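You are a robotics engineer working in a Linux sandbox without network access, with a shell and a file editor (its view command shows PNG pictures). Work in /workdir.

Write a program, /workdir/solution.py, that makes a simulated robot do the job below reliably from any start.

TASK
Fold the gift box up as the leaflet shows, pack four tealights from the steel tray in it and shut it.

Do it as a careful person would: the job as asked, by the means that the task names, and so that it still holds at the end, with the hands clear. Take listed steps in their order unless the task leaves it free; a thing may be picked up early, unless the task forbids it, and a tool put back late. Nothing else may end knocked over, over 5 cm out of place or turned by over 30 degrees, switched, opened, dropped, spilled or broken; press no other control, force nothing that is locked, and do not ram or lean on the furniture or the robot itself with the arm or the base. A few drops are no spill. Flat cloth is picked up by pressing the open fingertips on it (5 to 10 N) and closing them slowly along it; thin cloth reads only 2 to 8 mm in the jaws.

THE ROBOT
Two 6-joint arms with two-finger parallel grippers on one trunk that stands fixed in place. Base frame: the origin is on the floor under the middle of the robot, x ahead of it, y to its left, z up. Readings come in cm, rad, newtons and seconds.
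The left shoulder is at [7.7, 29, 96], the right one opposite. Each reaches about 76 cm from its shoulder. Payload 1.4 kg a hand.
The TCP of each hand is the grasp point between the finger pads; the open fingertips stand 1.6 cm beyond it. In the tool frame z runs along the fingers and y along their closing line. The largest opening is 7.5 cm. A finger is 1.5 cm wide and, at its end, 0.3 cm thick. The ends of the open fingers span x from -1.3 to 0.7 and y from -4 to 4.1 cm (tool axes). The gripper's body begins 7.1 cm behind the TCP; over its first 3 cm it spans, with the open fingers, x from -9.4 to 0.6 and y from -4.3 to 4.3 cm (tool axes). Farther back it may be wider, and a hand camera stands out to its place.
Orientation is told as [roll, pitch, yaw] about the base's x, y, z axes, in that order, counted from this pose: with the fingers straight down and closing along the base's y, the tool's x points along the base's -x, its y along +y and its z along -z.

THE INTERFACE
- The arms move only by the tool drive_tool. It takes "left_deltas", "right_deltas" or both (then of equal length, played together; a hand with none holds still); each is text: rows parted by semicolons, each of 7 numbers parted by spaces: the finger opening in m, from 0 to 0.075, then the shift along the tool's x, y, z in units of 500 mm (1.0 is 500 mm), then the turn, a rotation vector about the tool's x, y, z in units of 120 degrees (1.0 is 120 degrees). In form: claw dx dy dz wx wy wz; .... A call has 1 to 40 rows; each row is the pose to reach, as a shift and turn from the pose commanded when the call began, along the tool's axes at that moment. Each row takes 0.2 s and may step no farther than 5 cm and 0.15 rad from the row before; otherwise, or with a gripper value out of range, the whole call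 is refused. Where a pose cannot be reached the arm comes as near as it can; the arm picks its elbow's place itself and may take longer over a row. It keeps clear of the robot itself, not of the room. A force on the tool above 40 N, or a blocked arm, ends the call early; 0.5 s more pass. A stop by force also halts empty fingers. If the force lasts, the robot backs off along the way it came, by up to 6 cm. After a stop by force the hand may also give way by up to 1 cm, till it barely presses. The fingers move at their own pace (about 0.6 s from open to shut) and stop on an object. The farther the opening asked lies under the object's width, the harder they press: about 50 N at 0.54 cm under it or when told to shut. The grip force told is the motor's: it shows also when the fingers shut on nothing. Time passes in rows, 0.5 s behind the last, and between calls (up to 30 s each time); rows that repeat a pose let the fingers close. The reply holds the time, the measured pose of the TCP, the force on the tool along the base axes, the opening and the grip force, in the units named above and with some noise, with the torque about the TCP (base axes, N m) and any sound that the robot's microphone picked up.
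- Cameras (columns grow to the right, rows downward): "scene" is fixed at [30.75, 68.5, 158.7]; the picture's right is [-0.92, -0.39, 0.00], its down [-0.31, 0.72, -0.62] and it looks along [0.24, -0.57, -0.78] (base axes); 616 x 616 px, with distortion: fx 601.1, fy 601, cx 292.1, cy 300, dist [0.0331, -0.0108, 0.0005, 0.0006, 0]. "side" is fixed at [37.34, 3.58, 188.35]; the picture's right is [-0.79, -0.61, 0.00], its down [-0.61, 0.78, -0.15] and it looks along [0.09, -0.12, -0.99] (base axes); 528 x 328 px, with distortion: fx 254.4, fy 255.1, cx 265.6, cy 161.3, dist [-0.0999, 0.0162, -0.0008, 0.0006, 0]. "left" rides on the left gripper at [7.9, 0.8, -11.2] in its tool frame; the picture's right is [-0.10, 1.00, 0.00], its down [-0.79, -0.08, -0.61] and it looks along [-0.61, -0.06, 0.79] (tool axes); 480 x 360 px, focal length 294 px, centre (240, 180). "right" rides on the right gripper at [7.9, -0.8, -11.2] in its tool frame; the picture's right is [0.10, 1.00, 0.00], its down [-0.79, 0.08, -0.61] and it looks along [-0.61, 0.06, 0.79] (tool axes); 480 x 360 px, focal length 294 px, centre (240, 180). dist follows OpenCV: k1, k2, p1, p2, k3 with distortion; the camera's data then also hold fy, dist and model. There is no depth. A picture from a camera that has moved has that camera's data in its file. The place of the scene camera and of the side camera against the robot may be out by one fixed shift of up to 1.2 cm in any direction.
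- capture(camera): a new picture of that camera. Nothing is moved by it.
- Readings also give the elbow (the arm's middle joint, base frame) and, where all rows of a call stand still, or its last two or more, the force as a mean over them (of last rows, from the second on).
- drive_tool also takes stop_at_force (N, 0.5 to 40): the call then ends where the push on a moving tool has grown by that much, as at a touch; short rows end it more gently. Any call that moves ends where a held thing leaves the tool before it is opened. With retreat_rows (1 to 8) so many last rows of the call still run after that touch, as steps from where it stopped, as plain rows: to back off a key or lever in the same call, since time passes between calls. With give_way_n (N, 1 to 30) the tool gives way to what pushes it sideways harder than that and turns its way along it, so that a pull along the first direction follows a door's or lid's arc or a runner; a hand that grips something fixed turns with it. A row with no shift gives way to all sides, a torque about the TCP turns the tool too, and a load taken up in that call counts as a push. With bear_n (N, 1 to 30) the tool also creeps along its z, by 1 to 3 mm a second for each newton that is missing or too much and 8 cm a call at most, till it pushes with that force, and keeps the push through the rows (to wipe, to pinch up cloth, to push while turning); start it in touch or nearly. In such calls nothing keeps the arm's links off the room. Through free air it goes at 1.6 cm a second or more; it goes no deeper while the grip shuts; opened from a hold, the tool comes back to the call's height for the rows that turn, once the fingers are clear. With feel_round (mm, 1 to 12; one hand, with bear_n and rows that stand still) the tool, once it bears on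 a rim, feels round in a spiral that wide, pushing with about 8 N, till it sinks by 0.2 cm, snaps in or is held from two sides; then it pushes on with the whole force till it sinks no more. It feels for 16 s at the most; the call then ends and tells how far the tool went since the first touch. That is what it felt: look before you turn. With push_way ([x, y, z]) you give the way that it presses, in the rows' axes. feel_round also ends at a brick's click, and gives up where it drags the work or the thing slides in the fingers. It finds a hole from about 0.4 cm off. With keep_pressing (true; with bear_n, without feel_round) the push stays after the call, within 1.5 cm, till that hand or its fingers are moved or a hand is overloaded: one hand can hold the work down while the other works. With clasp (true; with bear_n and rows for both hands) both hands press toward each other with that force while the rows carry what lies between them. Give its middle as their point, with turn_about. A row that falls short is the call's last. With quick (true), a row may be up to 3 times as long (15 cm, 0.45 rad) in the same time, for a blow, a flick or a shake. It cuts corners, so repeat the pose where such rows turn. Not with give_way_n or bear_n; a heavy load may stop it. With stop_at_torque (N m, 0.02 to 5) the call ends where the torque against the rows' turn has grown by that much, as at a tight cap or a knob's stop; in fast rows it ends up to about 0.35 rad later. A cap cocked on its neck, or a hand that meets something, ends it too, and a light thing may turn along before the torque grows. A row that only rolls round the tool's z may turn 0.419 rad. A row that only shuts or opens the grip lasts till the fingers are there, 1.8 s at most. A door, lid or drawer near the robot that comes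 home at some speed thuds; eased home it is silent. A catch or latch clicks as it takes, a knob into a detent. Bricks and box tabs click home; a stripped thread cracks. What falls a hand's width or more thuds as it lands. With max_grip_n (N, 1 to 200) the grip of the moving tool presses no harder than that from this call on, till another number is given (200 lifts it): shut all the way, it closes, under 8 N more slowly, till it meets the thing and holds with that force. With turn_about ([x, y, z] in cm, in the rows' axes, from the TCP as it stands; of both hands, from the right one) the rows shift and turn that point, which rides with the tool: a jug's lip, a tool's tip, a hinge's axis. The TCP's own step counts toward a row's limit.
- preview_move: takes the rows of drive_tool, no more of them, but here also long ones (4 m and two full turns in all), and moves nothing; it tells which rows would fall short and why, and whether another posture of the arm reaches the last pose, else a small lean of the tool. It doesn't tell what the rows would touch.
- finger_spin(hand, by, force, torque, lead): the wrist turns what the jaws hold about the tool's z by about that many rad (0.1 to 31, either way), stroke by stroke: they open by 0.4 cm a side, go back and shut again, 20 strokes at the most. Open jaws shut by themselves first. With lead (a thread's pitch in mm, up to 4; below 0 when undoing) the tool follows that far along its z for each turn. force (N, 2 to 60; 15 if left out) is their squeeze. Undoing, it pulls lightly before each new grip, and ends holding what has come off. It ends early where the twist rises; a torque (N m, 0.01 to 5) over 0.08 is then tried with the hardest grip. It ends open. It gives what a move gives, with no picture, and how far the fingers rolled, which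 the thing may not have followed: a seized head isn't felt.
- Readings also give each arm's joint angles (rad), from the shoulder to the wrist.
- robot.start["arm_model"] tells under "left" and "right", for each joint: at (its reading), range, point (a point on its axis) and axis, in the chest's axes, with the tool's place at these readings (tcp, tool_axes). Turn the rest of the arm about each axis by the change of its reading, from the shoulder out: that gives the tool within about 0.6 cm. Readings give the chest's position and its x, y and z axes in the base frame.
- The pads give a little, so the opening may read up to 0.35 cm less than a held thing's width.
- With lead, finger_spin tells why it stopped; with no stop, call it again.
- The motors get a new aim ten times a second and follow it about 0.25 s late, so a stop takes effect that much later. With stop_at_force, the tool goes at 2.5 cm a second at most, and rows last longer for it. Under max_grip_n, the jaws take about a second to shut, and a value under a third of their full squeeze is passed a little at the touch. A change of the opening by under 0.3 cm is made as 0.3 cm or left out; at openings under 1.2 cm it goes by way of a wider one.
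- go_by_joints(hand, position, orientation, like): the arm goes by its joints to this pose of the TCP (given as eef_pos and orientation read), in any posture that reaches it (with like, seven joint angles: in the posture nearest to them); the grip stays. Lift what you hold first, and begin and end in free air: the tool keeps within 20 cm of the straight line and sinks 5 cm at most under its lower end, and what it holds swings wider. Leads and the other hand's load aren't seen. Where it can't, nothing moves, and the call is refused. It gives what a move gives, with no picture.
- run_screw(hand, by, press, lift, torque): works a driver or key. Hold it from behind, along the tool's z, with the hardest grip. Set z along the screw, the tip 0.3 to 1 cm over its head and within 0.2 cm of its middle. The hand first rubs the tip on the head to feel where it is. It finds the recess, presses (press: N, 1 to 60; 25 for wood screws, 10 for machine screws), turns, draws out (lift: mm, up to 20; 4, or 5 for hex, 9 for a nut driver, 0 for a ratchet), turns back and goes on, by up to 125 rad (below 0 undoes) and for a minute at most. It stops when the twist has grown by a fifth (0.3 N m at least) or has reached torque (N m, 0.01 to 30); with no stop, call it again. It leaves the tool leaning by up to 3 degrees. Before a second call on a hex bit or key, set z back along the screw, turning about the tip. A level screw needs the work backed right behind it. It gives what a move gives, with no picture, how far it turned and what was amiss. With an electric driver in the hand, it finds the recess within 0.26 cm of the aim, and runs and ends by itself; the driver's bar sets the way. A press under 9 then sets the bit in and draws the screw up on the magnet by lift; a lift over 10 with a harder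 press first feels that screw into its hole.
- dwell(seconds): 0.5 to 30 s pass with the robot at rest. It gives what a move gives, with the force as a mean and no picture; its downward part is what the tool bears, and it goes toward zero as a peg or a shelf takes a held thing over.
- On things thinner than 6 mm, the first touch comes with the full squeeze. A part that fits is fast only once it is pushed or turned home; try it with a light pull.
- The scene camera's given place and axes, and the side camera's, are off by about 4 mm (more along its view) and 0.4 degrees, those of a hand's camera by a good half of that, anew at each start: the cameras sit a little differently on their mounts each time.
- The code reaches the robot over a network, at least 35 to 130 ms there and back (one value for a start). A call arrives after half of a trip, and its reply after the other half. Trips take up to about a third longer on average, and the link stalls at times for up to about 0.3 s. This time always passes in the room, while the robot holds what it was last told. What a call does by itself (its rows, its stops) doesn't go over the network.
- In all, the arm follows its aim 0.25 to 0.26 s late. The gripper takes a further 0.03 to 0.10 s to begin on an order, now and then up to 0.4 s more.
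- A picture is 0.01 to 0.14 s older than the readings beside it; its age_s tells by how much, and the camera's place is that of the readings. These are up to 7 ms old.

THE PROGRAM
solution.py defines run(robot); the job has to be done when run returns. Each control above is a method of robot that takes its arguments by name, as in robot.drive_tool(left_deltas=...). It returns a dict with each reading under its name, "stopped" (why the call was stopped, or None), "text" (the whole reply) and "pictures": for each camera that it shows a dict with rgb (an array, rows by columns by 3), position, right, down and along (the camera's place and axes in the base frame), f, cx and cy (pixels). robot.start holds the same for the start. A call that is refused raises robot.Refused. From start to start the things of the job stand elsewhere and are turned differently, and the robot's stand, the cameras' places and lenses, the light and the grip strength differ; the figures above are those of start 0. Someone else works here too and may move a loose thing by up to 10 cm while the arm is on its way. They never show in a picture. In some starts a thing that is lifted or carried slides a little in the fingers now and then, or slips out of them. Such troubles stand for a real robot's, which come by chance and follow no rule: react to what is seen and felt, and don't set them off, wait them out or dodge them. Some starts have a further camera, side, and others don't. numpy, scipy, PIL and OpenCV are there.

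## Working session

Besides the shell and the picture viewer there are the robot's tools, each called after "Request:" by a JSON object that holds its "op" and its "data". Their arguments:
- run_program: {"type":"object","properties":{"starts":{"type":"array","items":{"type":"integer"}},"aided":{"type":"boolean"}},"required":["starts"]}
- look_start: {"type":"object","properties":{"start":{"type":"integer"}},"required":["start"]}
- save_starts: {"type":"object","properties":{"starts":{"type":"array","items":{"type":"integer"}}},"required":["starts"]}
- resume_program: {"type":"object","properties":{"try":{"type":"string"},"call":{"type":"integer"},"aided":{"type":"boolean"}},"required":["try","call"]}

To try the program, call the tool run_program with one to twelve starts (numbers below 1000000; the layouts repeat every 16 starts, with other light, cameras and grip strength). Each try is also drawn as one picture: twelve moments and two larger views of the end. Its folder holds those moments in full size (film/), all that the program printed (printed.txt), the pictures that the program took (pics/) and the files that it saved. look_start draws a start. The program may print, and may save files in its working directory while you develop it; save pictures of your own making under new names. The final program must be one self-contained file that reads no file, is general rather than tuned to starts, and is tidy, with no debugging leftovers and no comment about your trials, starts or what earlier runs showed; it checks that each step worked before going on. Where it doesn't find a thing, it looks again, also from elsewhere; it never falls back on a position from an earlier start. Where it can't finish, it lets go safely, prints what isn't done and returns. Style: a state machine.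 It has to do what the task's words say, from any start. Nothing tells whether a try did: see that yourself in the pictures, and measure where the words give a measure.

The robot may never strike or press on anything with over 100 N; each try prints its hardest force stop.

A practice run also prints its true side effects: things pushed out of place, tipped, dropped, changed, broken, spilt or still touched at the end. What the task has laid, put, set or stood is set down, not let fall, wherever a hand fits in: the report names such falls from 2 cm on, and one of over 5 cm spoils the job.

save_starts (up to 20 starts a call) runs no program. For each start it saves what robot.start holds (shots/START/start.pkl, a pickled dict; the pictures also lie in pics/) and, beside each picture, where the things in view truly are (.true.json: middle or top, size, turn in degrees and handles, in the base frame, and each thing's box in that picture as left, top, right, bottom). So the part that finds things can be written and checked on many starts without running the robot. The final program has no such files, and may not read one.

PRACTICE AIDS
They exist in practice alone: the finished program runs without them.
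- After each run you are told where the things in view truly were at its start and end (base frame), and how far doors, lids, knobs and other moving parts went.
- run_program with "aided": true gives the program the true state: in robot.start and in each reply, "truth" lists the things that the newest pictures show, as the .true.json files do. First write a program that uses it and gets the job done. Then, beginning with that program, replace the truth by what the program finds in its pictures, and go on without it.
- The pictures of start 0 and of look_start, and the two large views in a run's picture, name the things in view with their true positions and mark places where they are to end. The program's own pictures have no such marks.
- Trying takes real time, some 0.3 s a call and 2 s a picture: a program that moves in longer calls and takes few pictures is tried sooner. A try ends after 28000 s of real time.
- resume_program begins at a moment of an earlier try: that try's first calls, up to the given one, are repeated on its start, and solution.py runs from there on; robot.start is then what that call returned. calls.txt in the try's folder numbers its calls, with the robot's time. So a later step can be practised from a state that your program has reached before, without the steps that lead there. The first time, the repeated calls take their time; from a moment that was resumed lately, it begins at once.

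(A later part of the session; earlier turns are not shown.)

Request:
{"op": "run_program", "data": {"starts": [75,76,77,79,80,81,82,83,84,85,86,110]}}

```text
start 75: the program ran to its end; ended at 989 s after 639 calls; force stops 0; side effects: none; picture: runs/123_start75/film.png
truly, at the start (base frame, cm): gift box middle [43.1, 37.1, 74.1], turned 164.0 degrees; tealight middle [35.3, -7.2, 75.4], turned -141.0 degrees; gift box inside top [43.1, 37.0, 74.3], turned 164.0 degrees; tealight middle [28.9, -12.4, 75.4], turned -121.0 degrees; tealight middle [34.6, -19.4, 75.4], turned -81.0 degrees; tealight middle [41.0, -14.2, 75.4], turned -101.0 degrees; steel tray middle [35.0, -13.3, 74.6], turned 39.0 degrees; gift box lid middle [37.3, 16.3, 74.1], turned to 0.0 degrees (shut 90.0, open 0.0); gift box right lid wing middle [28.0, 18.6, 74.1], turned to 0.0 degrees (shut 90.0, open 0.0); gift box back wall middle [40.1, 26.5, 74.1], turned to -0.0 degrees (shut 90.0, open 0.0); gift box right back ear middle [30.0, 29.4, 74.1], turned to 0.0 degrees (shut 90.0, open 0.0); gift box lid flap middle [34.6, 6.6, 74.1], turned to 0.0 degrees (shut 90.0, open 0.0); gift box left lid wing middle [46.4, 13.4, 74.1], turned to 0.0 degrees (shut 90.0, open 0.0); gift box left back ear middle [50.3, 23.7, 74.1], turned to 0.0 degrees (shut 90.0, open 0.0); gift box right side middle [33.0, 40.0, 74.1], turned to 0.0 degrees (shut 90.0, open 0.0); gift box left side middle [53.3, 34.3, 74.1], turned to 0.0 degrees (shut 90.0, open 0.0)
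truly, at the end (base frame, cm): gift box middle [38.4, 11.6, 74.1], turned -179.0 degrees; tealight middle [41.5, 14.8, 75.3], turned -73.0 degrees; gift box inside top [38.4, 11.4, 74.3], turned -179.0 degrees; tealight middle [35.3, 15.1, 75.3], turned 19.0 degrees; tealight middle [41.9, 8.6, 75.3], turned -127.0 degrees; tealight middle [35.6, 8.6, 75.3], turned -7.0 degrees; gift box wall top middle [38.2, 20.0, 79.0], turned to 82.1 degrees (shut 90.0, open 0.0); gift box right front ear middle [33.0, 19.8, 76.6], turned to 89.6 degrees (shut 90.0, open 0.0); gift box front wall middle [38.2, 20.3, 76.6], turned to 89.5 degrees (shut 90.0, open 0.0); gift box inner wall middle [38.2, 19.6, 76.7], turned to 98.3 degrees (shut 90.0, open 0.0); gift box lid flap middle [38.2, 19.2, 76.3], turned to 83.3 degrees (shut 90.0, open 0.0); steel tray middle [34.8, -13.9, 74.6], turned 38.0 degrees; gift box left front ear middle [43.4, 20.1, 76.5], turned to 89.6 degrees (shut 90.0, open 0.0); gift box right side middle [30.2, 11.4, 76.6], turned to 89.6 degrees (shut 90.0, open 0.0); gift box lid middle [38.4, 10.9, 78.6], turned to 94.8 degrees (shut 90.0, open 0.0); gift box right lid wing middle [30.9, 11.0, 76.8], turned to 95.1 degrees (shut 90.0, open 0.0)
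truly, parts that move: gift box lid turns from 90 (shut) to 0 (open) degrees: 0 at the start, -3.5 to 94.8 on the way, 94.8 at the end; gift box right lid wing turns from 90 (shut) to 0 (open) degrees: 0 at the start, 0 to 165.6 on the way, 95.1 at the end; gift box back wall turns from 90 (shut) to 0 (open) degrees: -0 at the start, -0.6 to 90.5 on the way, 87.6 at the end; gift box right back ear turns from 90 (shut) to 0 (open) degrees: 0 at the start, -27.8 to 146.6 on the way, 89.4 at the end; gift box lid flap turns from 90 (shut) to 0 (open) degrees: 0 at the start, 0 to 108.9 on the way, 83.3 at the end; gift box left lid wing turns from 90 (shut) to 0 (open) degrees: 0 at the start, 0 to 164.9 on the way, 95.9 at the end; gift box left back ear turns from 90 (shut) to 0 (open) degrees: 0 at the start, -45.3 to 167.8 on the way, 89.5 at the end; gift box right side turns from 90 (shut) to 0 (open) degrees: 0 at the start, 0 to 148.2 on the way, 89.6 at the end

start 76: the program ran to its end; ended at 1050 s after 665 calls; force stops 0; side effects: none; picture: runs/123_start76/film.png
truly, at the start (base frame, cm): gift box middle [49.8, 35.0, 74.1], turned -169.0 degrees; tealight middle [51.5, -17.9, 75.4], turned -92.0 degrees; gift box inside top [49.9, 34.8, 74.3], turned -169.0 degrees; tealight middle [58.7, -14.0, 75.4], turned -112.0 degrees; tealight middle [47.3, -10.0, 75.4], turned -132.0 degrees; tealight middle [54.5, -6.1, 75.4], turned -152.0 degrees; gift box right back ear middle [41.6, 22.2, 74.1], turned to 0.0 degrees (shut 90.0, open 0.0); gift box right side middle [39.5, 33.0, 74.1], turned to 0.0 degrees (shut 90.0, open 0.0); gift box right lid wing middle [44.7, 11.6, 74.1], turned to 0.0 degrees (shut 90.0, open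 0.0); gift box back wall middle [52.0, 24.1, 74.1], turned to -0.0 degrees (shut 90.0, open 0.0); gift box right front ear middle [37.3, 44.0, 74.1], turned to -0.0 degrees (shut 90.0, open 0.0); gift box lid middle [54.0, 13.8, 74.1], turned to 0.0 degrees (shut 90.0, open 0.0); gift box front wall middle [47.7, 45.9, 74.1], turned to -0.0 degrees (shut 90.0, open 0.0); gift box wall top middle [47.2, 48.6, 74.1], turned to -0.0 degrees (shut 90.0, open 0.0); steel tray middle [53.0, -12.0, 74.6], turned 28.0 degrees; gift box left back ear middle [62.3, 26.2, 74.1], turned to 0.0 degrees (shut 90.0, open 0.0)
truly, at the end (base frame, cm): gift box middle [42.3, 12.1, 74.1], turned 179.0 degrees; tealight middle [46.6, 16.2, 75.3], turned -104.0 degrees; gift box inside top [42.3, 11.9, 74.3], turned 179.0 degrees; tealight middle [39.5, 15.3, 75.3], turned 1.0 degrees; tealight middle [45.4, 9.0, 75.3], turned -131.0 degrees; tealight middle [39.3, 9.0, 75.3], turned -15.0 degrees; leaflet middle [48.0, -54.4, 125.3], turned -180.0 degrees; gift box wall top middle [42.4, 20.5, 79.0], turned to 81.0 degrees (shut 90.0, open 0.0); gift box right front ear middle [37.2, 20.5, 76.6], turned to 89.6 degrees (shut 90.0, open 0.0); gift box front wall middle [42.4, 20.8, 76.6], turned to 89.5 degrees (shut 90.0, open 0.0); gift box inner wall middle [42.4, 20.1, 76.7], turned to 98.0 degrees (shut 90.0, open 0.0); gift box lid flap middle [42.4, 19.6, 76.3], turned to 85.0 degrees (shut 90.0, open 0.0); gift box left front ear middle [47.6, 20.4, 76.5], turned to 89.6 degrees (shut 90.0, open 0.0); gift box right side middle [34.1, 12.2, 76.6], turned to 89.7 degrees (shut 90.0, open 0.0); gift box right lid wing middle [34.7, 11.7, 76.8], turned to 93.2 degrees (shut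 90.0, open 0.0); gift box lid middle [42.3, 11.4, 78.6], turned to 94.7 degrees (shut 90.0, open 0.0)
truly, parts that move: gift box right back ear turns from 90 (shut) to 0 (open) degrees: 0 at the start, -36.5 to 148.6 on the way, 89.4 at the end; gift box right side turns from 90 (shut) to 0 (open) degrees: 0 at the start, 0 to 150.4 on the way, 89.7 at the end; gift box right lid wing turns from 90 (shut) to 0 (open) degrees: 0 at the start, 0 to 162.2 on the way, 93.2 at the end; gift box back wall turns from 90 (shut) to 0 (open) degrees: -0 at the start, -0.8 to 90.5 on the way, 87.6 at the end; gift box right front ear turns from 90 (shut) to 0 (open) degrees: -0 at the start, -36 to 150.7 on the way, 89.6 at the end; gift box lid turns from 90 (shut) to 0 (open) degrees: 0 at the start, -3.8 to 94.8 on the way, 94.7 at the end; gift box front wall turns from 90 (shut) to 0 (open) degrees: -0 at the start, -0 to 90.7 on the way, 89.5 at the end; gift box wall top turns from 90 (shut) to 0 (open) degrees: -0 at the start, -0 to 97.9 on the way, 81 at the end

start 77: the program ran to its end; ended at 1124 s after 700 calls; force stops 0; side effects: none; picture: runs/123_start77/film.png
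truly, at the start (base frame, cm): gift box middle [47.4, 37.1, 74.1], turned 19.0 degrees; tealight middle [54.9, -5.4, 75.4], turned 41.0 degrees; gift box inside top [47.4, 37.2, 74.3], turned 19.0 degrees; tealight middle [44.3, -11.4, 75.4], turned -19.0 degrees; tealight middle [47.1, -2.8, 75.4], turned 21.0 degrees; tealight middle [52.1, -14.0, 75.4], turned 1.0 degrees; gift box left front ear middle [41.1, 23.0, 74.1], turned to -0.0 degrees (shut 90.0, open 0.0); gift box left side middle [37.5, 33.7, 74.1], turned to 0.0 degrees (shut 90.0, open 0.0); gift box wall top middle [51.9, 24.0, 74.1], turned to -0.0 degrees (shut 90.0, open 0.0); gift box inner wall middle [52.8, 21.4, 74.1], turned to 0.0 degrees (shut 90.0, open 0.0); gift box front wall middle [51.0, 26.6, 74.1], turned to -0.0 degrees (shut 90.0, open 0.0); leaflet middle [43.0, -59.4, 125.3], turned -180.0 degrees; gift box left back ear middle [33.9, 44.1, 74.1], turned to 0.0 degrees (shut 90.0, open 0.0); gift box right front ear middle [61.1, 29.8, 74.1], turned to -0.0 degrees (shut 90.0, open 0.0); steel tray middle [49.6, -8.4, 74.6], turned 161.0 degrees; gift box back wall middle [43.9, 47.6, 74.1], turned to -0.0 degrees (shut 90.0, open 0.0)
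truly, at the end (base frame, cm): gift box middle [39.0, 14.2, 74.1], turned 0.0 degrees; tealight middle [36.1, 11.6, 75.3], turned 85.0 degrees; gift box inside top [39.0, 14.4, 74.3], turned 0.0 degrees; tealight middle [42.3, 11.4, 75.3], turned 106.0 degrees; tealight middle [36.0, 17.9, 75.3], turned 111.0 degrees; tealight middle [42.5, 17.9, 75.3], turned 125.0 degrees; gift box left back ear middle [33.5, 22.5, 76.6], turned to 89.4 degrees (shut 90.0, open 0.0); gift box back wall middle [38.9, 23.0, 76.6], turned to 87.5 degrees (shut 90.0, open 0.0); leaflet middle [43.0, -59.4, 125.3], turned -180.0 degrees; gift box right back ear middle [44.3, 22.6, 76.5], turned to 89.5 degrees (shut 90.0, open 0.0); gift box lid middle [39.0, 14.9, 78.6], turned to 94.7 degrees (shut 90.0, open 0.0); gift box left lid wing middle [31.4, 14.6, 76.8], turned to 95.1 degrees (shut 90.0, open 0.0); gift box left side middle [30.8, 14.2, 76.6], turned to 89.9 degrees (shut 90.0, open 0.0); gift box right lid wing middle [46.5, 14.7, 76.8], turned to 95.1 degrees (shut 90.0, open 0.0); gift box right side middle [47.1, 14.3, 76.6], turned to 91.3 degrees (shut 90.0, open 0.0); steel tray middle [49.9, -8.4, 74.6], turned 162.0 degrees
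truly, parts that move: gift box left front ear turns from 90 (shut) to 0 (open) degrees: -0 at the start, -27.8 to 148.8 on the way, 89.6 at the end; gift box left side turns from 90 (shut) to 0 (open) degrees: 0 at the start, 0 to 148.3 on the way, 89.9 at the end; gift box wall top turns from 90 (shut) to 0 (open) degrees: -0 at the start, -0 to 98.4 on the way, 81.9 at the end; gift box inner wall turns from 90 (shut) to 0 (open) degrees: 0 at the start, 0 to 109.2 on the way, 97.1 at the end; gift box front wall turns from 90 (shut) to 0 (open) degrees: -0 at the start, -0 to 90.6 on the way, 89.5 at the end; gift box left back ear turns from 90 (shut) to 0 (open) degrees: 0 at the start, -28.2 to 151.6 on the way, 89.4 at the end; gift box right front ear turns from 90 (shut) to 0 (open) degrees: -0 at the start, -57 to 154.7 on the way, 89.6 at the end; gift box back wall turns from 90 (shut) to 0 (open) degrees: -0 at the start, -1 to 90.6 on the way, 87.5 at the end

start 79: the program ran to its end; ended at 988 s after 634 calls; force stops 0; side effects: none; picture: runs/123_start79/film.png
truly, at the start (base frame, cm): gift box middle [51.3, 37.2, 74.1], turned 162.0 degrees; tealight middle [48.0, -10.8, 75.4], turned 39.0 degrees; gift box inside top [51.2, 37.0, 74.3], turned 162.0 degrees; tealight middle [56.2, -10.9, 75.4], turned 59.0 degrees; tealight middle [56.1, -19.9, 75.4], turned 19.0 degrees; tealight middle [47.9, -19.8, 75.4], turned -1.0 degrees; gift box right lid wing middle [35.5, 19.2, 74.1], turned to 0.0 degrees (shut 90.0, open 0.0); gift box right back ear middle [37.9, 29.9, 74.1], turned to 0.0 degrees (shut 90.0, open 0.0); gift box lid middle [44.7, 16.6, 74.1], turned to 0.0 degrees (shut 90.0, open 0.0); gift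 box back wall middle [47.9, 26.7, 74.1], turned to -0.0 degrees (shut 90.0, open 0.0); gift box lid flap middle [41.6, 7.0, 74.1], turned to 0.0 degrees (shut 90.0, open 0.0); gift box right side middle [41.2, 40.4, 74.1], turned to 0.0 degrees (shut 90.0, open 0.0); gift box left lid wing middle [53.7, 13.4, 74.1], turned to 0.0 degrees (shut 90.0, open 0.0); gift box left back ear middle [57.9, 23.5, 74.1], turned to 0.0 degrees (shut 90.0, open 0.0); steel tray middle [52.1, -15.3, 74.6], turned 179.0 degrees; gift box left side middle [61.3, 34.0, 74.1], turned to 0.0 degrees (shut 90.0, open 0.0)
truly, at the end (base frame, cm): gift box middle [39.9, 9.4, 74.1], turned 180.0 degrees; tealight middle [42.6, 11.8, 75.3], turned 95.0 degrees; tealight middle [37.0, 6.3, 75.3], turned 125.0 degrees; tealight middle [43.2, 6.4, 75.3], turned 104.0 degrees; tealight middle [36.7, 12.2, 75.3], turned 139.0 degrees; leaflet middle [48.0, -54.4, 125.3], turned -180.0 degrees; gift box wall top middle [39.9, 17.7, 79.0], turned to 81.8 degrees (shut 90.0, open 0.0); gift box right front ear middle [34.7, 17.7, 76.6], turned to 89.6 degrees (shut 90.0, open 0.0); gift box front wall middle [39.9, 18.0, 76.6], turned to 89.5 degrees (shut 90.0, open 0.0); gift box inner wall middle [39.9, 17.3, 76.7], turned to 97.3 degrees (shut 90.0, open 0.0); gift box lid flap middle [39.9, 16.9, 76.3], turned to 85.0 degrees (shut 90.0, open 0.0); gift box left front ear middle [45.1, 17.7, 76.5], turned to 89.6 degrees (shut 90.0, open 0.0); steel tray middle [52.0, -15.0, 74.6], turned 179.0 degrees; gift box right side middle [31.7, 9.4, 76.6], turned to 89.7 degrees (shut 90.0, open 0.0); gift box lid middle [39.9, 8.6, 78.6], turned to 94.8 degrees (shut 90.0, open 0.0); gift box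 right back ear middle [34.3, 1.0, 76.6], turned to 89.4 degrees (shut 90.0, open 0.0)
truly, parts that move: gift box right lid wing turns from 90 (shut) to 0 (open) degrees: 0 at the start, 0 to 165.5 on the way, 95.2 at the end; gift box right back ear turns from 90 (shut) to 0 (open) degrees: 0 at the start, -30.3 to 147.7 on the way, 89.4 at the end; gift box lid turns from 90 (shut) to 0 (open) degrees: 0 at the start, -2.8 to 94.8 on the way, 94.8 at the end; gift box back wall turns from 90 (shut) to 0 (open) degrees: -0 at the start, -0.5 to 90.5 on the way, 87.5 at the end; gift box lid flap turns from 90 (shut) to 0 (open) degrees: 0 at the start, 0 to 104.4 on the way, 85 at the end; gift box right side turns from 90 (shut) to 0 (open) degrees: 0 at the start, 0 to 148.8 on the way, 89.7 at the end; gift box left lid wing turns from 90 (shut) to 0 (open) degrees: 0 at the start, 0 to 163.5 on the way, 95.1 at the end; gift box left back ear turns from 90 (shut) to 0 (open) degrees: 0 at the start, -65.6 to 165.6 on the way, 89.5 at the end

start 80: the program ran to its end; ended at 1162 s after 705 calls; force stops 0; side effects: none; picture: runs/123_start80/film.png
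truly, at the start (base frame, cm): gift box middle [52.7, 27.2, 74.1], turned -170.0 degrees; tealight middle [52.4, -17.1, 75.4], turned 69.0 degrees; gift box inside top [52.7, 27.1, 74.3], turned -170.0 degrees; tealight middle [53.8, -26.0, 75.4], turned 29.0 degrees; tealight middle [44.3, -18.4, 75.4], turned 49.0 degrees; tealight middle [45.7, -27.3, 75.4], turned 9.0 degrees; gift box right back ear middle [44.3, 14.5, 74.1], turned to 0.0 degrees (shut 90.0, open 0.0); gift box right side middle [42.3, 25.3, 74.1], turned to 0.0 degrees (shut 90.0, open 0.0); gift box right lid wing middle [47.3, 3.9, 74.1], turned to 0.0 degrees (shut 90.0, open 0.0); gift box back wall middle [54.7, 16.4, 74.1], turned to -0.0 degrees (shut 90.0, open 0.0); gift box right front ear middle [40.3, 36.4, 74.1], turned to -0.0 degrees (shut 90.0, open 0.0); leaflet middle [48.0, -64.4, 125.3], turned -180.0 degrees; gift box lid middle [56.6, 6.0, 74.1], turned to 0.0 degrees (shut 90.0, open 0.0); gift box lid flap middle [58.5, -3.9, 74.1], turned to 0.0 degrees (shut 90.0, open 0.0); gift box front wall middle [50.7, 38.1, 74.1], turned to -0.0 degrees (shut 90.0, open 0.0); gift box wall top middle [50.2, 40.8, 74.1], turned to -0.0 degrees (shut 90.0, open 0.0)
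truly, at the end (base frame, cm): gift box middle [41.0, 7.3, 74.1], turned 179.0 degrees; tealight middle [45.6, 10.3, 75.3], turned 91.0 degrees; gift box inside top [41.0, 7.2, 74.3], turned 179.0 degrees; tealight middle [38.4, 10.8, 75.3], turned 144.0 degrees; tealight middle [44.5, 4.2, 75.3], turned 107.0 degrees; tealight middle [38.1, 4.2, 75.3], turned 151.0 degrees; steel tray middle [49.2, -22.8, 74.6], turned -169.0 degrees; gift box wall top middle [41.2, 15.7, 79.0], turned to 82.5 degrees (shut 90.0, open 0.0); gift box right front ear middle [36.0, 15.8, 76.6], turned to 89.6 degrees (shut 90.0, open 0.0); gift box front wall middle [41.2, 16.0, 76.6], turned to 89.5 degrees (shut 90.0, open 0.0); gift box inner wall middle [41.2, 15.3, 76.7], turned to 96.5 degrees (shut 90.0, open 0.0); gift box lid flap middle [41.2, 14.8, 76.3], turned to 84.9 degrees (shut 90.0, open 0.0); leaflet middle [48.0, -64.4, 125.3], turned -180.0 degrees; gift box left front ear middle [46.4, 15.5, 76.5], turned to 89.6 degrees (shut 90.0, open 0.0); gift box right back ear middle [35.3, -0.9, 76.6], turned to 89.4 degrees (shut 90.0, open 0.0); gift box right lid wing middle [33.4, 7.0, 76.8], turned to 94.2 degrees (shut 90.0, open 0.0)
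truly, parts that move: gift box right back ear turns from 90 (shut) to 0 (open) degrees: 0 at the start, -27.8 to 144.3 on the way, 89.4 at the end; gift box right side turns from 90 (shut) to 0 (open) degrees: 0 at the start, 0 to 148.1 on the way, 89.7 at the end; gift box right lid wing turns from 90 (shut) to 0 (open) degrees: 0 at the start, 0 to 164.3 on the way, 94.2 at the end; gift box back wall turns from 90 (shut) to 0 (open) degrees: -0 at the start, -0.7 to 90.5 on the way, 87.5 at the end; gift box right front ear turns from 90 (shut) to 0 (open) degrees: -0 at the start, -27.8 to 150 on the way, 89.6 at the end; gift box lid turns from 90 (shut) to 0 (open) degrees: 0 at the start, -1.7 to 94.8 on the way, 94.8 at the end; gift box lid flap turns from 90 (shut) to 0 (open) degrees: 0 at the start, 0 to 107.7 on the way, 84.9 at the end; gift box front wall turns from 90 (shut) to 0 (open) degrees: -0 at the start, -0 to 90.7 on the way, 89.5 at the end

start 81: the program ran to its end; ended at 1146 s after 731 calls; force stops 1, the hardest at 40 N; side effects: none; picture: runs/123_start81/film.png
truly, at the start (base frame, cm): gift box middle [45.3, 37.7, 74.1], turned 176.0 degrees; tealight middle [41.4, -8.0, 75.4], turned -127.0 degrees; gift box inside top [45.3, 37.5, 74.3], turned 176.0 degrees; tealight middle [48.6, -13.4, 75.4], turned -87.0 degrees; tealight middle [36.5, -14.5, 75.4], turned -107.0 degrees; tealight middle [43.7, -20.0, 75.4], turned -67.0 degrees; steel tray middle [42.6, -14.0, 74.6], turned 53.0 degrees; gift box right lid wing middle [34.3, 16.4, 74.1], turned to 0.0 degrees (shut 90.0, open 0.0); gift box lid flap middle [43.2, 6.0, 74.1], turned to 0.0 degrees (shut 90.0, open 0.0); gift box right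 back ear middle [34.0, 27.4, 74.1], turned to 0.0 degrees (shut 90.0, open 0.0); gift box lid middle [43.9, 16.1, 74.1], turned to 0.0 degrees (shut 90.0, open 0.0); gift box back wall middle [44.6, 26.6, 74.1], turned to -0.0 degrees (shut 90.0, open 0.0); gift box right side middle [34.8, 38.4, 74.1], turned to 0.0 degrees (shut 90.0, open 0.0); gift box left lid wing middle [53.4, 15.1, 74.1], turned to 0.0 degrees (shut 90.0, open 0.0); gift box left back ear middle [55.1, 26.0, 74.1], turned to 0.0 degrees (shut 90.0, open 0.0); gift box right front ear middle [35.5, 49.6, 74.1], turned to -0.0 degrees (shut 90.0, open 0.0)
truly, at the end (base frame, cm): gift box middle [41.4, 10.9, 74.1], turned -178.0 degrees; tealight middle [43.8, 14.5, 75.3], turned -25.0 degrees; gift box inside top [41.4, 10.7, 74.3], turned -178.0 degrees; tealight middle [38.6, 7.5, 75.3], turned 51.0 degrees; tealight middle [38.5, 15.1, 75.3], turned 12.0 degrees; tealight middle [44.4, 7.7, 75.3], turned 76.0 degrees; leaflet middle [38.0, -54.4, 125.3], turned -180.0 degrees; gift box wall top middle [41.1, 19.2, 79.0], turned to 82.0 degrees (shut 90.0, open 0.0); gift box right front ear middle [35.9, 19.0, 76.6], turned to 89.6 degrees (shut 90.0, open 0.0); gift box front wall middle [41.1, 19.5, 76.6], turned to 89.6 degrees (shut 90.0, open 0.0); gift box inner wall middle [41.1, 18.9, 76.7], turned to 98.5 degrees (shut 90.0, open 0.0); gift box lid flap middle [41.1, 18.4, 76.5], turned to 83.8 degrees (shut 90.0, open 0.0); gift box left front ear middle [46.4, 19.4, 76.6], turned to 89.6 degrees (shut 90.0, open 0.0); steel tray middle [43.7, -13.7, 74.6], turned 54.0 degrees; gift box right side middle [33.2, 10.6, 76.6], turned to 89.5 degrees (shut 90.0, open 0.0); gift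 box right lid wing middle [33.9, 10.2, 76.8], turned to 95.4 degrees (shut 90.0, open 0.0)
truly, parts that move: gift box right lid wing turns from 90 (shut) to 0 (open) degrees: 0 at the start, 0 to 165.2 on the way, 95.4 at the end; gift box lid flap turns from 90 (shut) to 0 (open) degrees: 0 at the start, 0 to 109.6 on the way, 83.8 at the end; gift box right back ear turns from 90 (shut) to 0 (open) degrees: 0 at the start, -30.5 to 150.2 on the way, 89.4 at the end; gift box lid turns from 90 (shut) to 0 (open) degrees: 0 at the start, -3.2 to 94.3 on the way, 94.3 at the end; gift box back wall turns from 90 (shut) to 0 (open) degrees: -0 at the start, -0.9 to 90.5 on the way, 87.5 at the end; gift box right side turns from 90 (shut) to 0 (open) degrees: 0 at the start, 0 to 148.8 on the way, 89.5 at the end; gift box left lid wing turns from 90 (shut) to 0 (open) degrees: 0 at the start, -0.1 to 164.3 on the way, 95.3 at the end; gift box left back ear turns from 90 (shut) to 0 (open) degrees: 0 at the start, -24.7 to 159.3 on the way, 89.7 at the end

start 82: the program ran to its end; ended at 1085 s after 716 calls; force stops 0; side effects: none; picture: runs/123_start82/film.png
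truly, at the start (base frame, cm): gift box middle [32.5, 18.7, 74.1], turned 6.0 degrees; tealight middle [30.2, -35.4, 75.4], turned 116.0 degrees; gift box inside top [32.5, 18.9, 74.3], turned 6.0 degrees; tealight middle [38.9, -37.6, 75.4], turned 76.0 degrees; tealight middle [40.9, -29.6, 75.4], turned 96.0 degrees; tealight middle [32.2, -27.4, 75.4], turned 136.0 degrees; steel tray middle [35.5, -32.5, 74.6], turned -104.0 degrees; gift box inner wall middle [34.3, 2.3, 74.1], turned to 0.0 degrees (shut 90.0, open 0.0); gift box left front ear middle [23.3, 6.4, 74.1], turned to -0.0 degrees (shut 90.0, open 0.0); gift box wall top middle [34.0, 5.0, 74.1], turned to -0.0 degrees (shut 90.0, open 0.0); gift box front wall middle [33.7, 7.7, 74.1], turned to -0.0 degrees (shut 90.0, open 0.0); gift box left side middle [22.0, 17.6, 74.1], turned to -0.0 degrees (shut 90.0, open 0.0); gift box right front ear middle [44.3, 8.7, 74.1], turned to -0.0 degrees (shut 90.0, open 0.0); gift box right side middle [43.0, 19.9, 74.1], turned to 0.0 degrees (shut 90.0, open 0.0); gift box left back ear middle [20.8, 28.5, 74.1], turned to 0.0 degrees (shut 90.0, open 0.0); leaflet middle [61.3, 8.7, 87.3], turned -106.0 degrees
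truly, at the end (base frame, cm): gift box middle [38.2, -6.8, 74.1], turned 2.0 degrees; tealight middle [35.4, -9.5, 75.3], turned -125.0 degrees; gift box inside top [38.2, -6.7, 74.3], turned 2.0 degrees; tealight middle [35.5, -2.8, 75.3], turned 162.0 degrees; tealight middle [41.6, -3.1, 75.3], turned -144.0 degrees; steel tray middle [36.5, -32.8, 74.6], turned -104.0 degrees; gift box wall top middle [38.4, -15.2, 79.0], turned to 81.3 degrees (shut 90.0, open 0.0); gift box left front ear middle [33.2, -15.3, 76.6], turned to 89.6 degrees (shut 90.0, open 0.0); gift box front wall middle [38.4, -15.5, 76.6], turned to 89.5 degrees (shut 90.0, open 0.0); gift box inner wall middle [38.4, -14.8, 76.7], turned to 97.7 degrees (shut 90.0, open 0.0); gift box lid flap middle [38.4, -14.3, 76.3], turned to 84.9 degrees (shut 90.0, open 0.0); gift box right front ear middle [43.6, -15.0, 76.5], turned to 89.6 degrees (shut 90.0, open 0.0); gift box left side middle [30.0, -7.1, 76.6], turned to 89.7 degrees (shut 90.0, open 0.0); gift box left lid wing middle [30.6, -6.6, 76.8], turned to 95.3 degrees (shut 90.0, open 0.0); gift box lid middle [38.2, -6.1, 78.6], turned to 94.8 degrees (shut 90.0, open 0.0); leaflet middle [38.0, -69.4, 125.3], turned -180.0 degrees
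truly, parts that move: gift box inner wall turns from 90 (shut) to 0 (open) degrees: 0 at the start, 0 to 109.3 on the way, 97.7 at the end; gift box left front ear turns from 90 (shut) to 0 (open) degrees: -0 at the start, -17.7 to 152.4 on the way, 89.6 at the end; gift box wall top turns from 90 (shut) to 0 (open) degrees: -0 at the start, -0 to 98.6 on the way, 81.3 at the end; gift box front wall turns from 90 (shut) to 0 (open) degrees: -0 at the start, -0.2 to 90.8 on the way, 89.5 at the end; gift box left side turns from 90 (shut) to 0 (open) degrees: -0 at the start, -0 to 142.4 on the way, 89.7 at the end; gift box right front ear turns from 90 (shut) to 0 (open) degrees: -0 at the start, -55.8 to 157.7 on the way, 89.6 at the end; gift box right side turns from 90 (shut) to 0 (open) degrees: 0 at the start, 0 to 153.9 on the way, 91.4 at the end; gift box left back ear turns from 90 (shut) to 0 (open) degrees: 0 at the start, -17.6 to 148.4 on the way, 89.4 at the end

start 83: the program ran to its end; ended at 953 s after 617 calls; force stops 0; side effects: none; picture: runs/123_start83/film.png
truly, at the start (base frame, cm): gift box middle [32.5, 29.8, 74.1], turned 166.0 degrees; tealight middle [37.1, -18.6, 75.4], turned 175.0 degrees; gift box inside top [32.5, 29.6, 74.3], turned 166.0 degrees; tealight middle [33.2, -26.7, 75.4], turned -145.0 degrees; tealight middle [40.7, -30.2, 75.4], turned -165.0 degrees; tealight middle [44.5, -22.1, 75.4], turned 155.0 degrees; gift box lid middle [27.3, 8.8, 74.1], turned to -0.0 degrees (shut 90.0, open 0.0); gift box lid flap middle [24.9, -1.0, 74.1], turned to 0.0 degrees (shut 90.0, open 0.0); gift box left lid wing middle [36.5, 6.2, 74.1], turned to 0.0 degrees (shut 90.0, open 0.0);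 gift box right lid wing middle [18.0, 10.7, 74.1], turned to 0.0 degrees (shut 90.0, open 0.0); gift box back wall middle [29.9, 19.0, 74.1], turned to -0.0 degrees (shut 90.0, open 0.0); gift box left back ear middle [40.1, 16.5, 74.1], turned to 0.0 degrees (shut 90.0, open 0.0); gift box right back ear middle [19.6, 21.6, 74.1], turned to 0.0 degrees (shut 90.0, open 0.0); steel tray middle [38.9, -24.4, 74.6], turned -25.0 degrees; gift box left side middle [42.8, 27.2, 74.1], turned to -0.0 degrees (shut 90.0, open 0.0); gift box right side middle [22.3, 32.3, 74.1], turned to -0.0 degrees (shut 90.0, open 0.0)
truly, at the end (base frame, cm): gift box middle [38.7, 8.1, 74.1], turned -179.0 degrees; tealight middle [42.0, 11.0, 75.3], turned -59.0 degrees; gift box inside top [38.7, 8.0, 74.3], turned -179.0 degrees; tealight middle [35.5, 11.1, 75.3], turned 18.0 degrees; tealight middle [41.9, 4.5, 75.3], turned -128.0 degrees; tealight middle [36.2, 5.1, 75.3], turned -3.0 degrees; steel tray middle [38.8, -24.7, 74.6], turned -24.0 degrees; gift box wall top middle [38.5, 16.5, 79.0], turned to 79.4 degrees (shut 90.0, open 0.0); gift box right front ear middle [33.3, 16.4, 76.6], turned to 89.6 degrees (shut 90.0, open 0.0); gift box front wall middle [38.5, 16.8, 76.6], turned to 89.5 degrees (shut 90.0, open 0.0); gift box inner wall middle [38.5, 16.1, 76.7], turned to 99.6 degrees (shut 90.0, open 0.0); gift box lid flap middle [38.5, 15.7, 76.3], turned to 85.0 degrees (shut 90.0, open 0.0); gift box left front ear middle [43.8, 16.6, 76.6], turned to 89.6 degrees (shut 90.0, open 0.0); gift box right side middle [30.5, 8.0, 76.6], turned to 89.7 degrees (shut 90.0, open 0.0); gift box right lid wing middle [31.1, 7.6, 76.7], turned to 93.3 degrees (shut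 90.0, open 0.0); gift box lid middle [38.7, 7.4, 78.6], turned to 94.8 degrees (shut 90.0, open 0.0)
truly, parts that move: gift box lid turns from 90 (shut) to 0 (open) degrees: -0 at the start, -3 to 94.8 on the way, 94.8 at the end; gift box lid flap turns from 90 (shut) to 0 (open) degrees: 0 at the start, 0 to 110.4 on the way, 85 at the end; gift box left lid wing turns from 90 (shut) to 0 (open) degrees: 0 at the start, 0 to 166.6 on the way, 96.9 at the end; gift box right lid wing turns from 90 (shut) to 0 (open) degrees: 0 at the start, 0 to 163.6 on the way, 93.3 at the end; gift box back wall turns from 90 (shut) to 0 (open) degrees: -0 at the start, -0.2 to 90.5 on the way, 87.5 at the end; gift box left back ear turns from 90 (shut) to 0 (open) degrees: 0 at the start, -60.9 to 165 on the way, 89.4 at the end; gift box right back ear turns from 90 (shut) to 0 (open) degrees: 0 at the start, -57.6 to 146.7 on the way, 89.4 at the end; gift box left side turns from 90 (shut) to 0 (open) degrees: -0 at the start, -0 to 155.4 on the way, 89.9 at the end

start 84: the program ran to its end; ended at 1085 s after 707 calls; force stops 1, the hardest at 40 N; side effects: none; picture: runs/123_start84/film.png
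truly, at the start (base frame, cm): gift box middle [36.0, 14.0, 74.1], turned -172.0 degrees; tealight middle [29.7, -34.6, 75.4], turned 81.0 degrees; gift box inside top [36.0, 13.8, 74.3], turned -172.0 degrees; tealight middle [41.8, -36.0, 75.4], turned 61.0 degrees; tealight middle [35.9, -29.2, 75.4], turned 101.0 degrees; tealight middle [35.6, -41.4, 75.4], turned 41.0 degrees; gift box right back ear middle [27.1, 1.6, 74.1], turned to 0.0 degrees (shut 90.0, open 0.0); gift box right lid wing middle [29.5, -9.1, 74.1], turned to 0.0 degrees (shut 90.0, open 0.0); gift box back wall middle [37.5, 3.0, 74.1], turned to -0.0 degrees (shut 90.0, open 0.0); gift box lid middle [39.0, -7.4, 74.1], turned to 0.0 degrees (shut 90.0, open 0.0); gift box right side middle [25.5, 12.5, 74.1], turned to 0.0 degrees (shut 90.0, open 0.0); gift box lid flap middle [40.4, -17.4, 74.1], turned to 0.0 degrees (shut 90.0, open 0.0); leaflet middle [33.0, -74.4, 125.3], turned -180.0 degrees; gift box left lid wing middle [48.5, -6.4, 74.1], turned to 0.0 degrees (shut 90.0, open 0.0); gift box left back ear middle [47.9, 4.5, 74.1], turned to 0.0 degrees (shut 90.0, open 0.0); gift box right front ear middle [24.0, 23.6, 74.1], turned to -0.0 degrees (shut 90.0, open 0.0)
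truly, at the end (base frame, cm): gift box middle [39.1, 8.2, 74.1], turned 179.0 degrees; tealight middle [42.7, 11.3, 75.3], turned 139.0 degrees; gift box inside top [39.1, 8.0, 74.3], turned 179.0 degrees; tealight middle [36.7, 11.7, 75.3], turned 139.0 degrees; tealight middle [42.9, 5.2, 75.3], turned 111.0 degrees; tealight middle [36.6, 5.4, 75.3], turned 159.0 degrees; steel tray middle [36.5, -35.3, 74.6], turned -139.0 degrees; gift box wall top middle [39.3, 16.5, 79.0], turned to 82.3 degrees (shut 90.0, open 0.0); gift box right front ear middle [34.1, 16.6, 76.6], turned to 89.6 degrees (shut 90.0, open 0.0); gift box front wall middle [39.3, 16.9, 76.6], turned to 89.5 degrees (shut 90.0, open 0.0); gift box inner wall middle [39.3, 16.1, 76.7], turned to 96.8 degrees (shut 90.0, open 0.0); gift box lid flap middle [39.3, 15.7, 76.3], turned to 84.9 degrees (shut 90.0, open 0.0); gift box left front ear middle [44.5, 16.4, 76.5], turned to 89.6 degrees (shut 90.0, open 0.0); cloth middle [57.6, 60.2, 76.6], its own corners [[57.2, 60.3, 74.1], [53.2, 69.5, 75.0], [52.5, 55.3, 75.5], [52.0, 49.9, 74.1]], 20% lying open; gift box right side middle [31.0, 8.3, 76.6], turned to 89.7 degrees (shut 90.0, open 0.0); gift box right lid wing middle [31.6, 7.9, 76.8], turned to 94.3 degrees (shut 90.0, open 0.0)
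truly, parts that move: gift box right back ear turns from 90 (shut) to 0 (open) degrees: 0 at the start, -26.6 to 148.3 on the way, 89.4 at the end; gift box right lid wing turns from 90 (shut) to 0 (open) degrees: 0 at the start, 0 to 164.6 on the way, 94.3 at the end; gift box back wall turns from 90 (shut) to 0 (open) degrees: -0 at the start, -0.8 to 90.5 on the way, 87.5 at the end; gift box lid turns from 90 (shut) to 0 (open) degrees: 0 at the start, -4 to 94.8 on the way, 94.8 at the end; gift box right side turns from 90 (shut) to 0 (open) degrees: 0 at the start, 0 to 145.8 on the way, 89.7 at the end; gift box lid flap turns from 90 (shut) to 0 (open) degrees: 0 at the start, 0 to 108.1 on the way, 84.9 at the end; gift box left lid wing turns from 90 (shut) to 0 (open) degrees: 0 at the start, -0.1 to 166.1 on the way, 96.8 at the end; gift box left back ear turns from 90 (shut) to 0 (open) degrees: 0 at the start, -62.9 to 172 on the way, 89.5 at the end
Trouble in raise wings: stopped in row 2 (right hand): the force on the tool passed its limit at 40 N (the readings are from after the stop); the commanded pose is now the measured one

start 85: the program ran to its end; ended at 2750 s after 1959 calls; force stops 1, the hardest at 40 N; side effects: gift tray was pushed out of place; picture: runs/123_start85/film.png
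truly, at the start (base frame, cm): gift box middle [29.9, 38.0, 74.1], turned -162.0 degrees; tealight middle [34.6, -19.3, 75.4], turned 21.0 degrees; gift box inside top [29.9, 37.9, 74.3], turned -162.0 degrees; tealight middle [42.3, -16.4, 75.4], turned 41.0 degrees; tealight middle [39.1, -8.0, 75.4], turned 81.0 degrees; tealight middle [31.4, -10.9, 75.4], turned 61.0 degrees; gift box back wall middle [33.4, 27.5, 74.1], turned to -0.0 degrees (shut 90.0, open 0.0); steel tray middle [36.9, -13.6, 74.6], turned -159.0 degrees; gift box lid middle [36.7, 17.5, 74.1], turned to 0.0 degrees (shut 90.0, open 0.0); gift box right back ear middle [23.4, 24.2, 74.1], turned to 0.0 degrees (shut 90.0, open 0.0); gift box lid flap middle [39.9, 7.9, 74.1], turned to 0.0 degrees (shut 90.0, open 0.0); gift box right lid wing middle [27.8, 14.2, 74.1], turned to 0.0 degrees (shut 90.0, open 0.0); gift box left back ear middle [43.4, 30.9, 74.1], turned to 0.0 degrees (shut 90.0, open 0.0); gift box left lid wing middle [45.9, 20.2, 74.1], turned to 0.0 degrees (shut 90.0, open 0.0); gift box right side middle [19.8, 34.7, 74.1], turned to 0.0 degrees (shut 90.0, open 0.0); gift box left side middle [39.9, 41.4, 74.1], turned to 0.0 degrees (shut 90.0, open 0.0)
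truly, at the end (base frame, cm): gift box middle [38.4, 8.3, 74.2], turned 178.0 degrees; tealight middle [34.9, -44.7, 75.4], turned 0.0 degrees; gift box inside top [38.4, 8.1, 74.3], turned 178.0 degrees; tealight middle [43.1, -44.8, 75.4], turned 20.0 degrees; tealight middle [43.2, -35.8, 75.4], turned 60.0 degrees; tealight middle [34.9, -35.7, 75.4], turned 40.0 degrees; steel tray middle [39.1, -40.3, 74.6], turned -180.0 degrees; gift box lid flap middle [37.5, -23.4, 74.2], turned to 0.3 degrees (shut 90.0, open 0.0); leaflet middle [33.0, -54.4, 125.3], turned -180.0 degrees; gift box wall top middle [38.8, 19.9, 78.3], turned to 34.0 degrees (shut 90.0, open 0.0); gift box right lid wing middle [28.3, -13.3, 74.2], turned to 0.2 degrees (shut 90.0, open 0.0); gift box inner wall middle [38.7, 17.7, 79.5], turned to 72.7 degrees (shut 90.0, open 0.0); gift box lid middle [37.8, -13.3, 74.1], turned to -0.0 degrees (shut 90.0, open 0.0); gift box right front ear middle [33.1, 16.9, 76.9], turned to 87.2 degrees (shut 90.0, open 0.0); gift box front wall middle [38.7, 18.4, 76.1], turned to 52.9 degrees (shut 90.0, open 0.0); gift box left lid wing middle [47.4, -13.9, 74.2], turned to 0.1 degrees (shut 90.0, open 0.0)
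truly, parts that move: gift box back wall turns from 90 (shut) to 0 (open) degrees: -0 at the start, -0.6 to 2.6 on the way, -0 at the end; gift box lid turns from 90 (shut) to 0 (open) degrees: 0 at the start, -0.1 to 3.4 on the way, -0 at the end; gift box right back ear turns from 90 (shut) to 0 (open) degrees: 0 at the start, -9.6 to 1.5 on the way, 1.5 at the end; gift box lid flap turns from 90 (shut) to 0 (open) degrees: 0 at the start, 0 to 0.4 on the way, 0.3 at the end; gift box right lid wing turns from 90 (shut) to 0 (open) degrees: 0 at the start, 0 to 0.3 on the way, 0.2 at the end; gift box left back ear turns from 90 (shut) to 0 (open) degrees: 0 at the start, -8.6 to 1.5 on the way, 1.5 at the end; gift box left lid wing turns from 90 (shut) to 0 (open) degrees: 0 at the start, 0 to 0.1 on the way, 0.1 at the end; gift box right side turns from 90 (shut) to 0 (open) degrees: 0 at the start, 0 to 139.1 on the way, 82.1 at the end
Trouble in roll front wall: the box has left its place
Trouble in roll front wall: the box has left its place
Trouble in roll front wall: the box has left its place
Trouble in roll front wall: the box has left its place
Not done: roll front wall and what follows (it does not hold).

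start 86: the program ran to its end; ended at 1114 s after 702 calls; force stops 1, the hardest at 55 N; side effects: none; picture: runs/123_start86/film.png
truly, at the start (base frame, cm): gift box middle [38.6, 37.2, 74.1], turned -178.0 degrees; tealight middle [51.3, -12.0, 75.4], turned -28.0 degrees; gift box inside top [38.6, 37.0, 74.3], turned -178.0 degrees; tealight middle [42.3, -12.4, 75.4], turned -68.0 degrees; tealight middle [51.0, -3.8, 75.4], turned -48.0 degrees; tealight middle [42.0, -4.2, 75.4], turned -88.0 degrees; gift box right back ear middle [28.4, 25.9, 74.1], turned to 0.0 degrees (shut 90.0, open 0.0); gift box right side middle [28.0, 36.9, 74.1], turned to 0.0 degrees (shut 90.0, open 0.0); gift box back wall middle [38.9, 26.1, 74.1], turned to -0.0 degrees (shut 90.0, open 0.0); gift box right lid wing middle [29.6, 15.0, 74.1], turned to 0.0 degrees (shut 90.0, open 0.0); gift box lid middle [39.2, 15.6, 74.1], turned to 0.0 degrees (shut 90.0, open 0.0); gift box lid flap middle [39.5, 5.5, 74.1], turned to 0.0 degrees (shut 90.0, open 0.0); steel tray middle [46.7, -8.1, 74.6], turned 92.0 degrees; gift box left back ear middle [49.4, 26.5, 74.1], turned to 0.0 degrees (shut 90.0, open 0.0); gift box right front ear middle [27.7, 48.2, 74.1], turned to -0.0 degrees (shut 90.0, open 0.0); gift box left side middle [49.2, 37.5, 74.1], turned to 0.0 degrees (shut 90.0, open 0.0)
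truly, at the end (base frame, cm): gift box middle [38.0, 13.1, 74.1], turned -178.0 degrees; tealight middle [41.2, 16.1, 75.3], turned -30.0 degrees; gift box inside top [38.0, 12.9, 74.3], turned -178.0 degrees; tealight middle [35.3, 16.2, 75.3], turned 58.0 degrees; tealight middle [41.6, 10.0, 75.3], turned 4.0 degrees; tealight middle [35.4, 9.8, 75.3], turned 108.0 degrees; leaflet middle [43.0, -54.4, 125.3], turned -180.0 degrees; gift box wall top middle [37.8, 21.4, 79.0], turned to 82.8 degrees (shut 90.0, open 0.0); gift box right front ear middle [32.5, 21.3, 76.6], turned to 89.6 degrees (shut 90.0, open 0.0); gift box front wall middle [37.7, 21.8, 76.6], turned to 89.5 degrees (shut 90.0, open 0.0); gift box inner wall middle [37.8, 21.1, 76.7], turned to 97.7 degrees (shut 90.0, open 0.0); gift box lid flap middle [37.8, 20.7, 76.3], turned to 83.7 degrees (shut 90.0, open 0.0); gift box left front ear middle [42.9, 21.6, 76.5], turned to 89.6 degrees (shut 90.0, open 0.0); gift box lid middle [38.0, 12.4, 78.6], turned to 94.4 degrees (shut 90.0, open 0.0); gift box right side middle [29.8, 12.9, 76.6], turned to 89.6 degrees (shut 90.0, open 0.0); gift box right lid wing middle [30.5, 12.4, 76.8], turned to 95.7 degrees (shut 90.0, open 0.0)
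truly, parts that move: gift box right back ear turns from 90 (shut) to 0 (open) degrees: 0 at the start, -47.4 to 150.1 on the way, 89.4 at the end; gift box right side turns from 90 (shut) to 0 (open) degrees: 0 at the start, 0 to 153.5 on the way, 89.6 at the end; gift box back wall turns from 90 (shut) to 0 (open) degrees: -0 at the start, -0.6 to 90.5 on the way, 87.9 at the end; gift box right lid wing turns from 90 (shut) to 0 (open) degrees: 0 at the start, 0 to 167.5 on the way, 95.7 at the end; gift box lid turns from 90 (shut) to 0 (open) degrees: 0 at the start, -4.3 to 94.4 on the way, 94.4 at the end; gift box lid flap turns from 90 (shut) to 0 (open) degrees: 0 at the start, 0 to 108.9 on the way, 83.7 at the end; gift box left back ear turns from 90 (shut) to 0 (open) degrees: 0 at the start, -70 to 172 on the way, 89.5 at the end; gift box right front ear turns from 90 (shut) to 0 (open) degrees: -0 at the start, -47 to 152.2 on the way, 89.6 at the end
Trouble in roll front wall: stopped in row 2 (left hand): the force on the tool passed its limit at 55 N (the readings are from after the stop); the commanded pose is now the measured one

start 110: the program ran to its end; ended at 1405 s after 868 calls; force stops 0; side effects: none; picture: runs/123_start110/film.png
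truly, at the start (base frame, cm): gift box middle [46.1, 42.2, 74.1], turned 170.0 degrees; tealight middle [47.8, -9.2, 75.4], turned 147.0 degrees; gift box inside top [46.1, 42.1, 74.3], turned 170.0 degrees; tealight middle [36.0, -12.3, 75.4], turned -153.0 degrees; tealight middle [42.8, -16.8, 75.4], turned -173.0 degrees; tealight middle [40.9, -4.8, 75.4], turned 167.0 degrees; gift box right lid wing middle [33.0, 22.2, 74.1], turned to 0.0 degrees (shut 90.0, open 0.0); gift box right back ear middle [33.9, 33.1, 74.1], turned to 0.0 degrees (shut 90.0, open 0.0); gift box lid middle [42.5, 20.9, 74.1], turned to 0.0 degrees (shut 90.0, open 0.0); gift box back wall middle [44.3, 31.3, 74.1], turned to -0.0 degrees (shut 90.0, open 0.0); gift box lid flap middle [40.8, 11.0, 74.1], turned to 0.0 degrees (shut 90.0, open 0.0); gift box left lid wing middle [51.9, 19.0, 74.1], turned to 0.0 degrees (shut 90.0, open 0.0); gift box right side middle [35.7, 44.0, 74.1], turned to 0.0 degrees (shut 90.0, open 0.0); gift box left back ear middle [54.7, 29.6, 74.1], turned to 0.0 degrees (shut 90.0, open 0.0); gift box left side middle [56.6, 40.4, 74.1], turned to 0.0 degrees (shut 90.0, open 0.0); leaflet middle [43.0, -59.4, 125.3], turned -180.0 degrees
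truly, at the end (base frame, cm): gift box middle [39.1, 13.8, 74.1], turned 180.0 degrees; tealight middle [41.9, 15.7, 75.3], turned -82.0 degrees; tealight middle [36.4, 16.4, 75.3], turned 18.0 degrees; tealight middle [36.3, 10.5, 75.3], turned -122.0 degrees; tealight middle [42.5, 10.5, 75.3], turned -9.0 degrees; gift box wall top middle [39.1, 22.2, 79.0], turned to 79.6 degrees (shut 90.0, open 0.0); gift box right front ear middle [33.8, 22.2, 76.6], turned to 89.6 degrees (shut 90.0, open 0.0); gift box front wall middle [39.1, 22.5, 76.6], turned to 89.6 degrees (shut 90.0, open 0.0); gift box inner wall middle [39.1, 21.8, 76.7], turned to 100.1 degrees (shut 90.0, open 0.0); gift box lid flap middle [39.1, 21.4, 76.4], turned to 84.2 degrees (shut 90.0, open 0.0); leaflet middle [43.0, -59.4, 125.3], turned -180.0 degrees; gift box left front ear middle [44.3, 22.1, 76.6], turned to 89.6 degrees (shut 90.0, open 0.0); gift box right side middle [30.9, 13.8, 76.6], turned to 89.7 degrees (shut 90.0, open 0.0); gift box right lid wing middle [31.4, 13.4, 76.8], turned to 92.3 degrees (shut 90.0, open 0.0); gift box lid middle [39.1, 13.1, 78.6], turned to 94.7 degrees (shut 90.0, open 0.0); steel tray middle [42.5, -9.4, 74.6], turned -34.0 degrees
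truly, parts that move: gift box right lid wing turns from 90 (shut) to 0 (open) degrees: 0 at the start, 0 to 159.6 on the way, 92.3 at the end; gift box right back ear turns from 90 (shut) to 0 (open) degrees: 0 at the start, -9 to 145.3 on the way, 89.4 at the end; gift box lid turns from 90 (shut) to 0 (open) degrees: 0 at the start, -1.6 to 94.8 on the way, 94.7 at the end; gift box back wall turns from 90 (shut) to 0 (open) degrees: -0 at the start, -0.3 to 90.5 on the way, 87.5 at the end; gift box lid flap turns from 90 (shut) to 0 (open) degrees: 0 at the start, 0 to 106.8 on the way, 84.2 at the end; gift box left lid wing turns from 90 (shut) to 0 (open) degrees: 0 at the start, 0 to 165.3 on the way, 96.6 at the end; gift box right side turns from 90 (shut) to 0 (open) degrees: 0 at the start, 0 to 138.6 on the way, 89.7 at the end; gift box left back ear turns from 90 (shut) to 0 (open) degrees: 0 at the start, -11.1 to 161.8 on the way, 89.4 at the end
```

```bash
cd /workdir && cmp solution.py sol123.py && echo same; for s in 75 76 77 79 80 81 82 83 84 85 86 110; do echo "$s: $(cat runs/123_start$s/printed.txt | cut -c1-110 | sort | uniq -c | tr '\n' ';')"; done; ls runs/123_start82/film; python - <<'E'
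import cv2,glob,numpy as np
ps=[p for p in sorted(glob.glob('/workdir/runs/123_start85/pics/*.png'),key=lambda p:int(p.split('/')[-1].split('_')[0]))]
print(' '.join(p.split('/')[-1].replace('.png','').replace('_left','l').replace('_right','r') for p in ps[:110]))
E
```

```text
same
75: 
76: 
77: 
79: 
80: 
81: 
82: 
83: 
84:       1 Trouble in raise wings: stopped in row 2 (right hand): the force on the tool passed its limit at 40 N (the rea;
85:       1 Not done: roll front wall and what follows (it does not hold).;      4 Trouble in roll front wall: the box has left its place;
86:       1 Trouble in roll front wall: stopped in row 2 (left hand): the force on the tool passed its limit at 55 N (the ;
110: 
00_0s.png
01_32s.png
02_74s.png
03_113s.png
04_170s.png
05_250s.png
06_357s.png
07_492s.png
08_676s.png
09_796s.png
10_931s.png
11_1085s.png
000_scene 000l 000r 000_side 004_scene 005_side 006l 007r 012r 015r 032r 036l 039l 041l 053l 055l 066l 069l 081l 083l 088l 098l 101l 104l 106l 116l 118l 126l 128l 133l 138l 141l 144l 146l 150l 158l 161l 163l 165l 174l 176l 184l 186l 195l 197l 201l 208l 211l 213l 215l 225l 228l 232l 234l 236l 243l 245l 252l 254l 258l 263l 266l 269l 271l 276r 281l 295l 297l 302l 316l 318l 326l 328l 339l 341l 346l 358l 360l 364l 383l 385l 395l 397l 407l 409l 414l 451l 453l 463l 465l 476l 478l 482l 516l 518l 529l 531l 541l 543l 548l 583l 585l 596l 598l 608l 610l 614l 650l 652l 659l
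```

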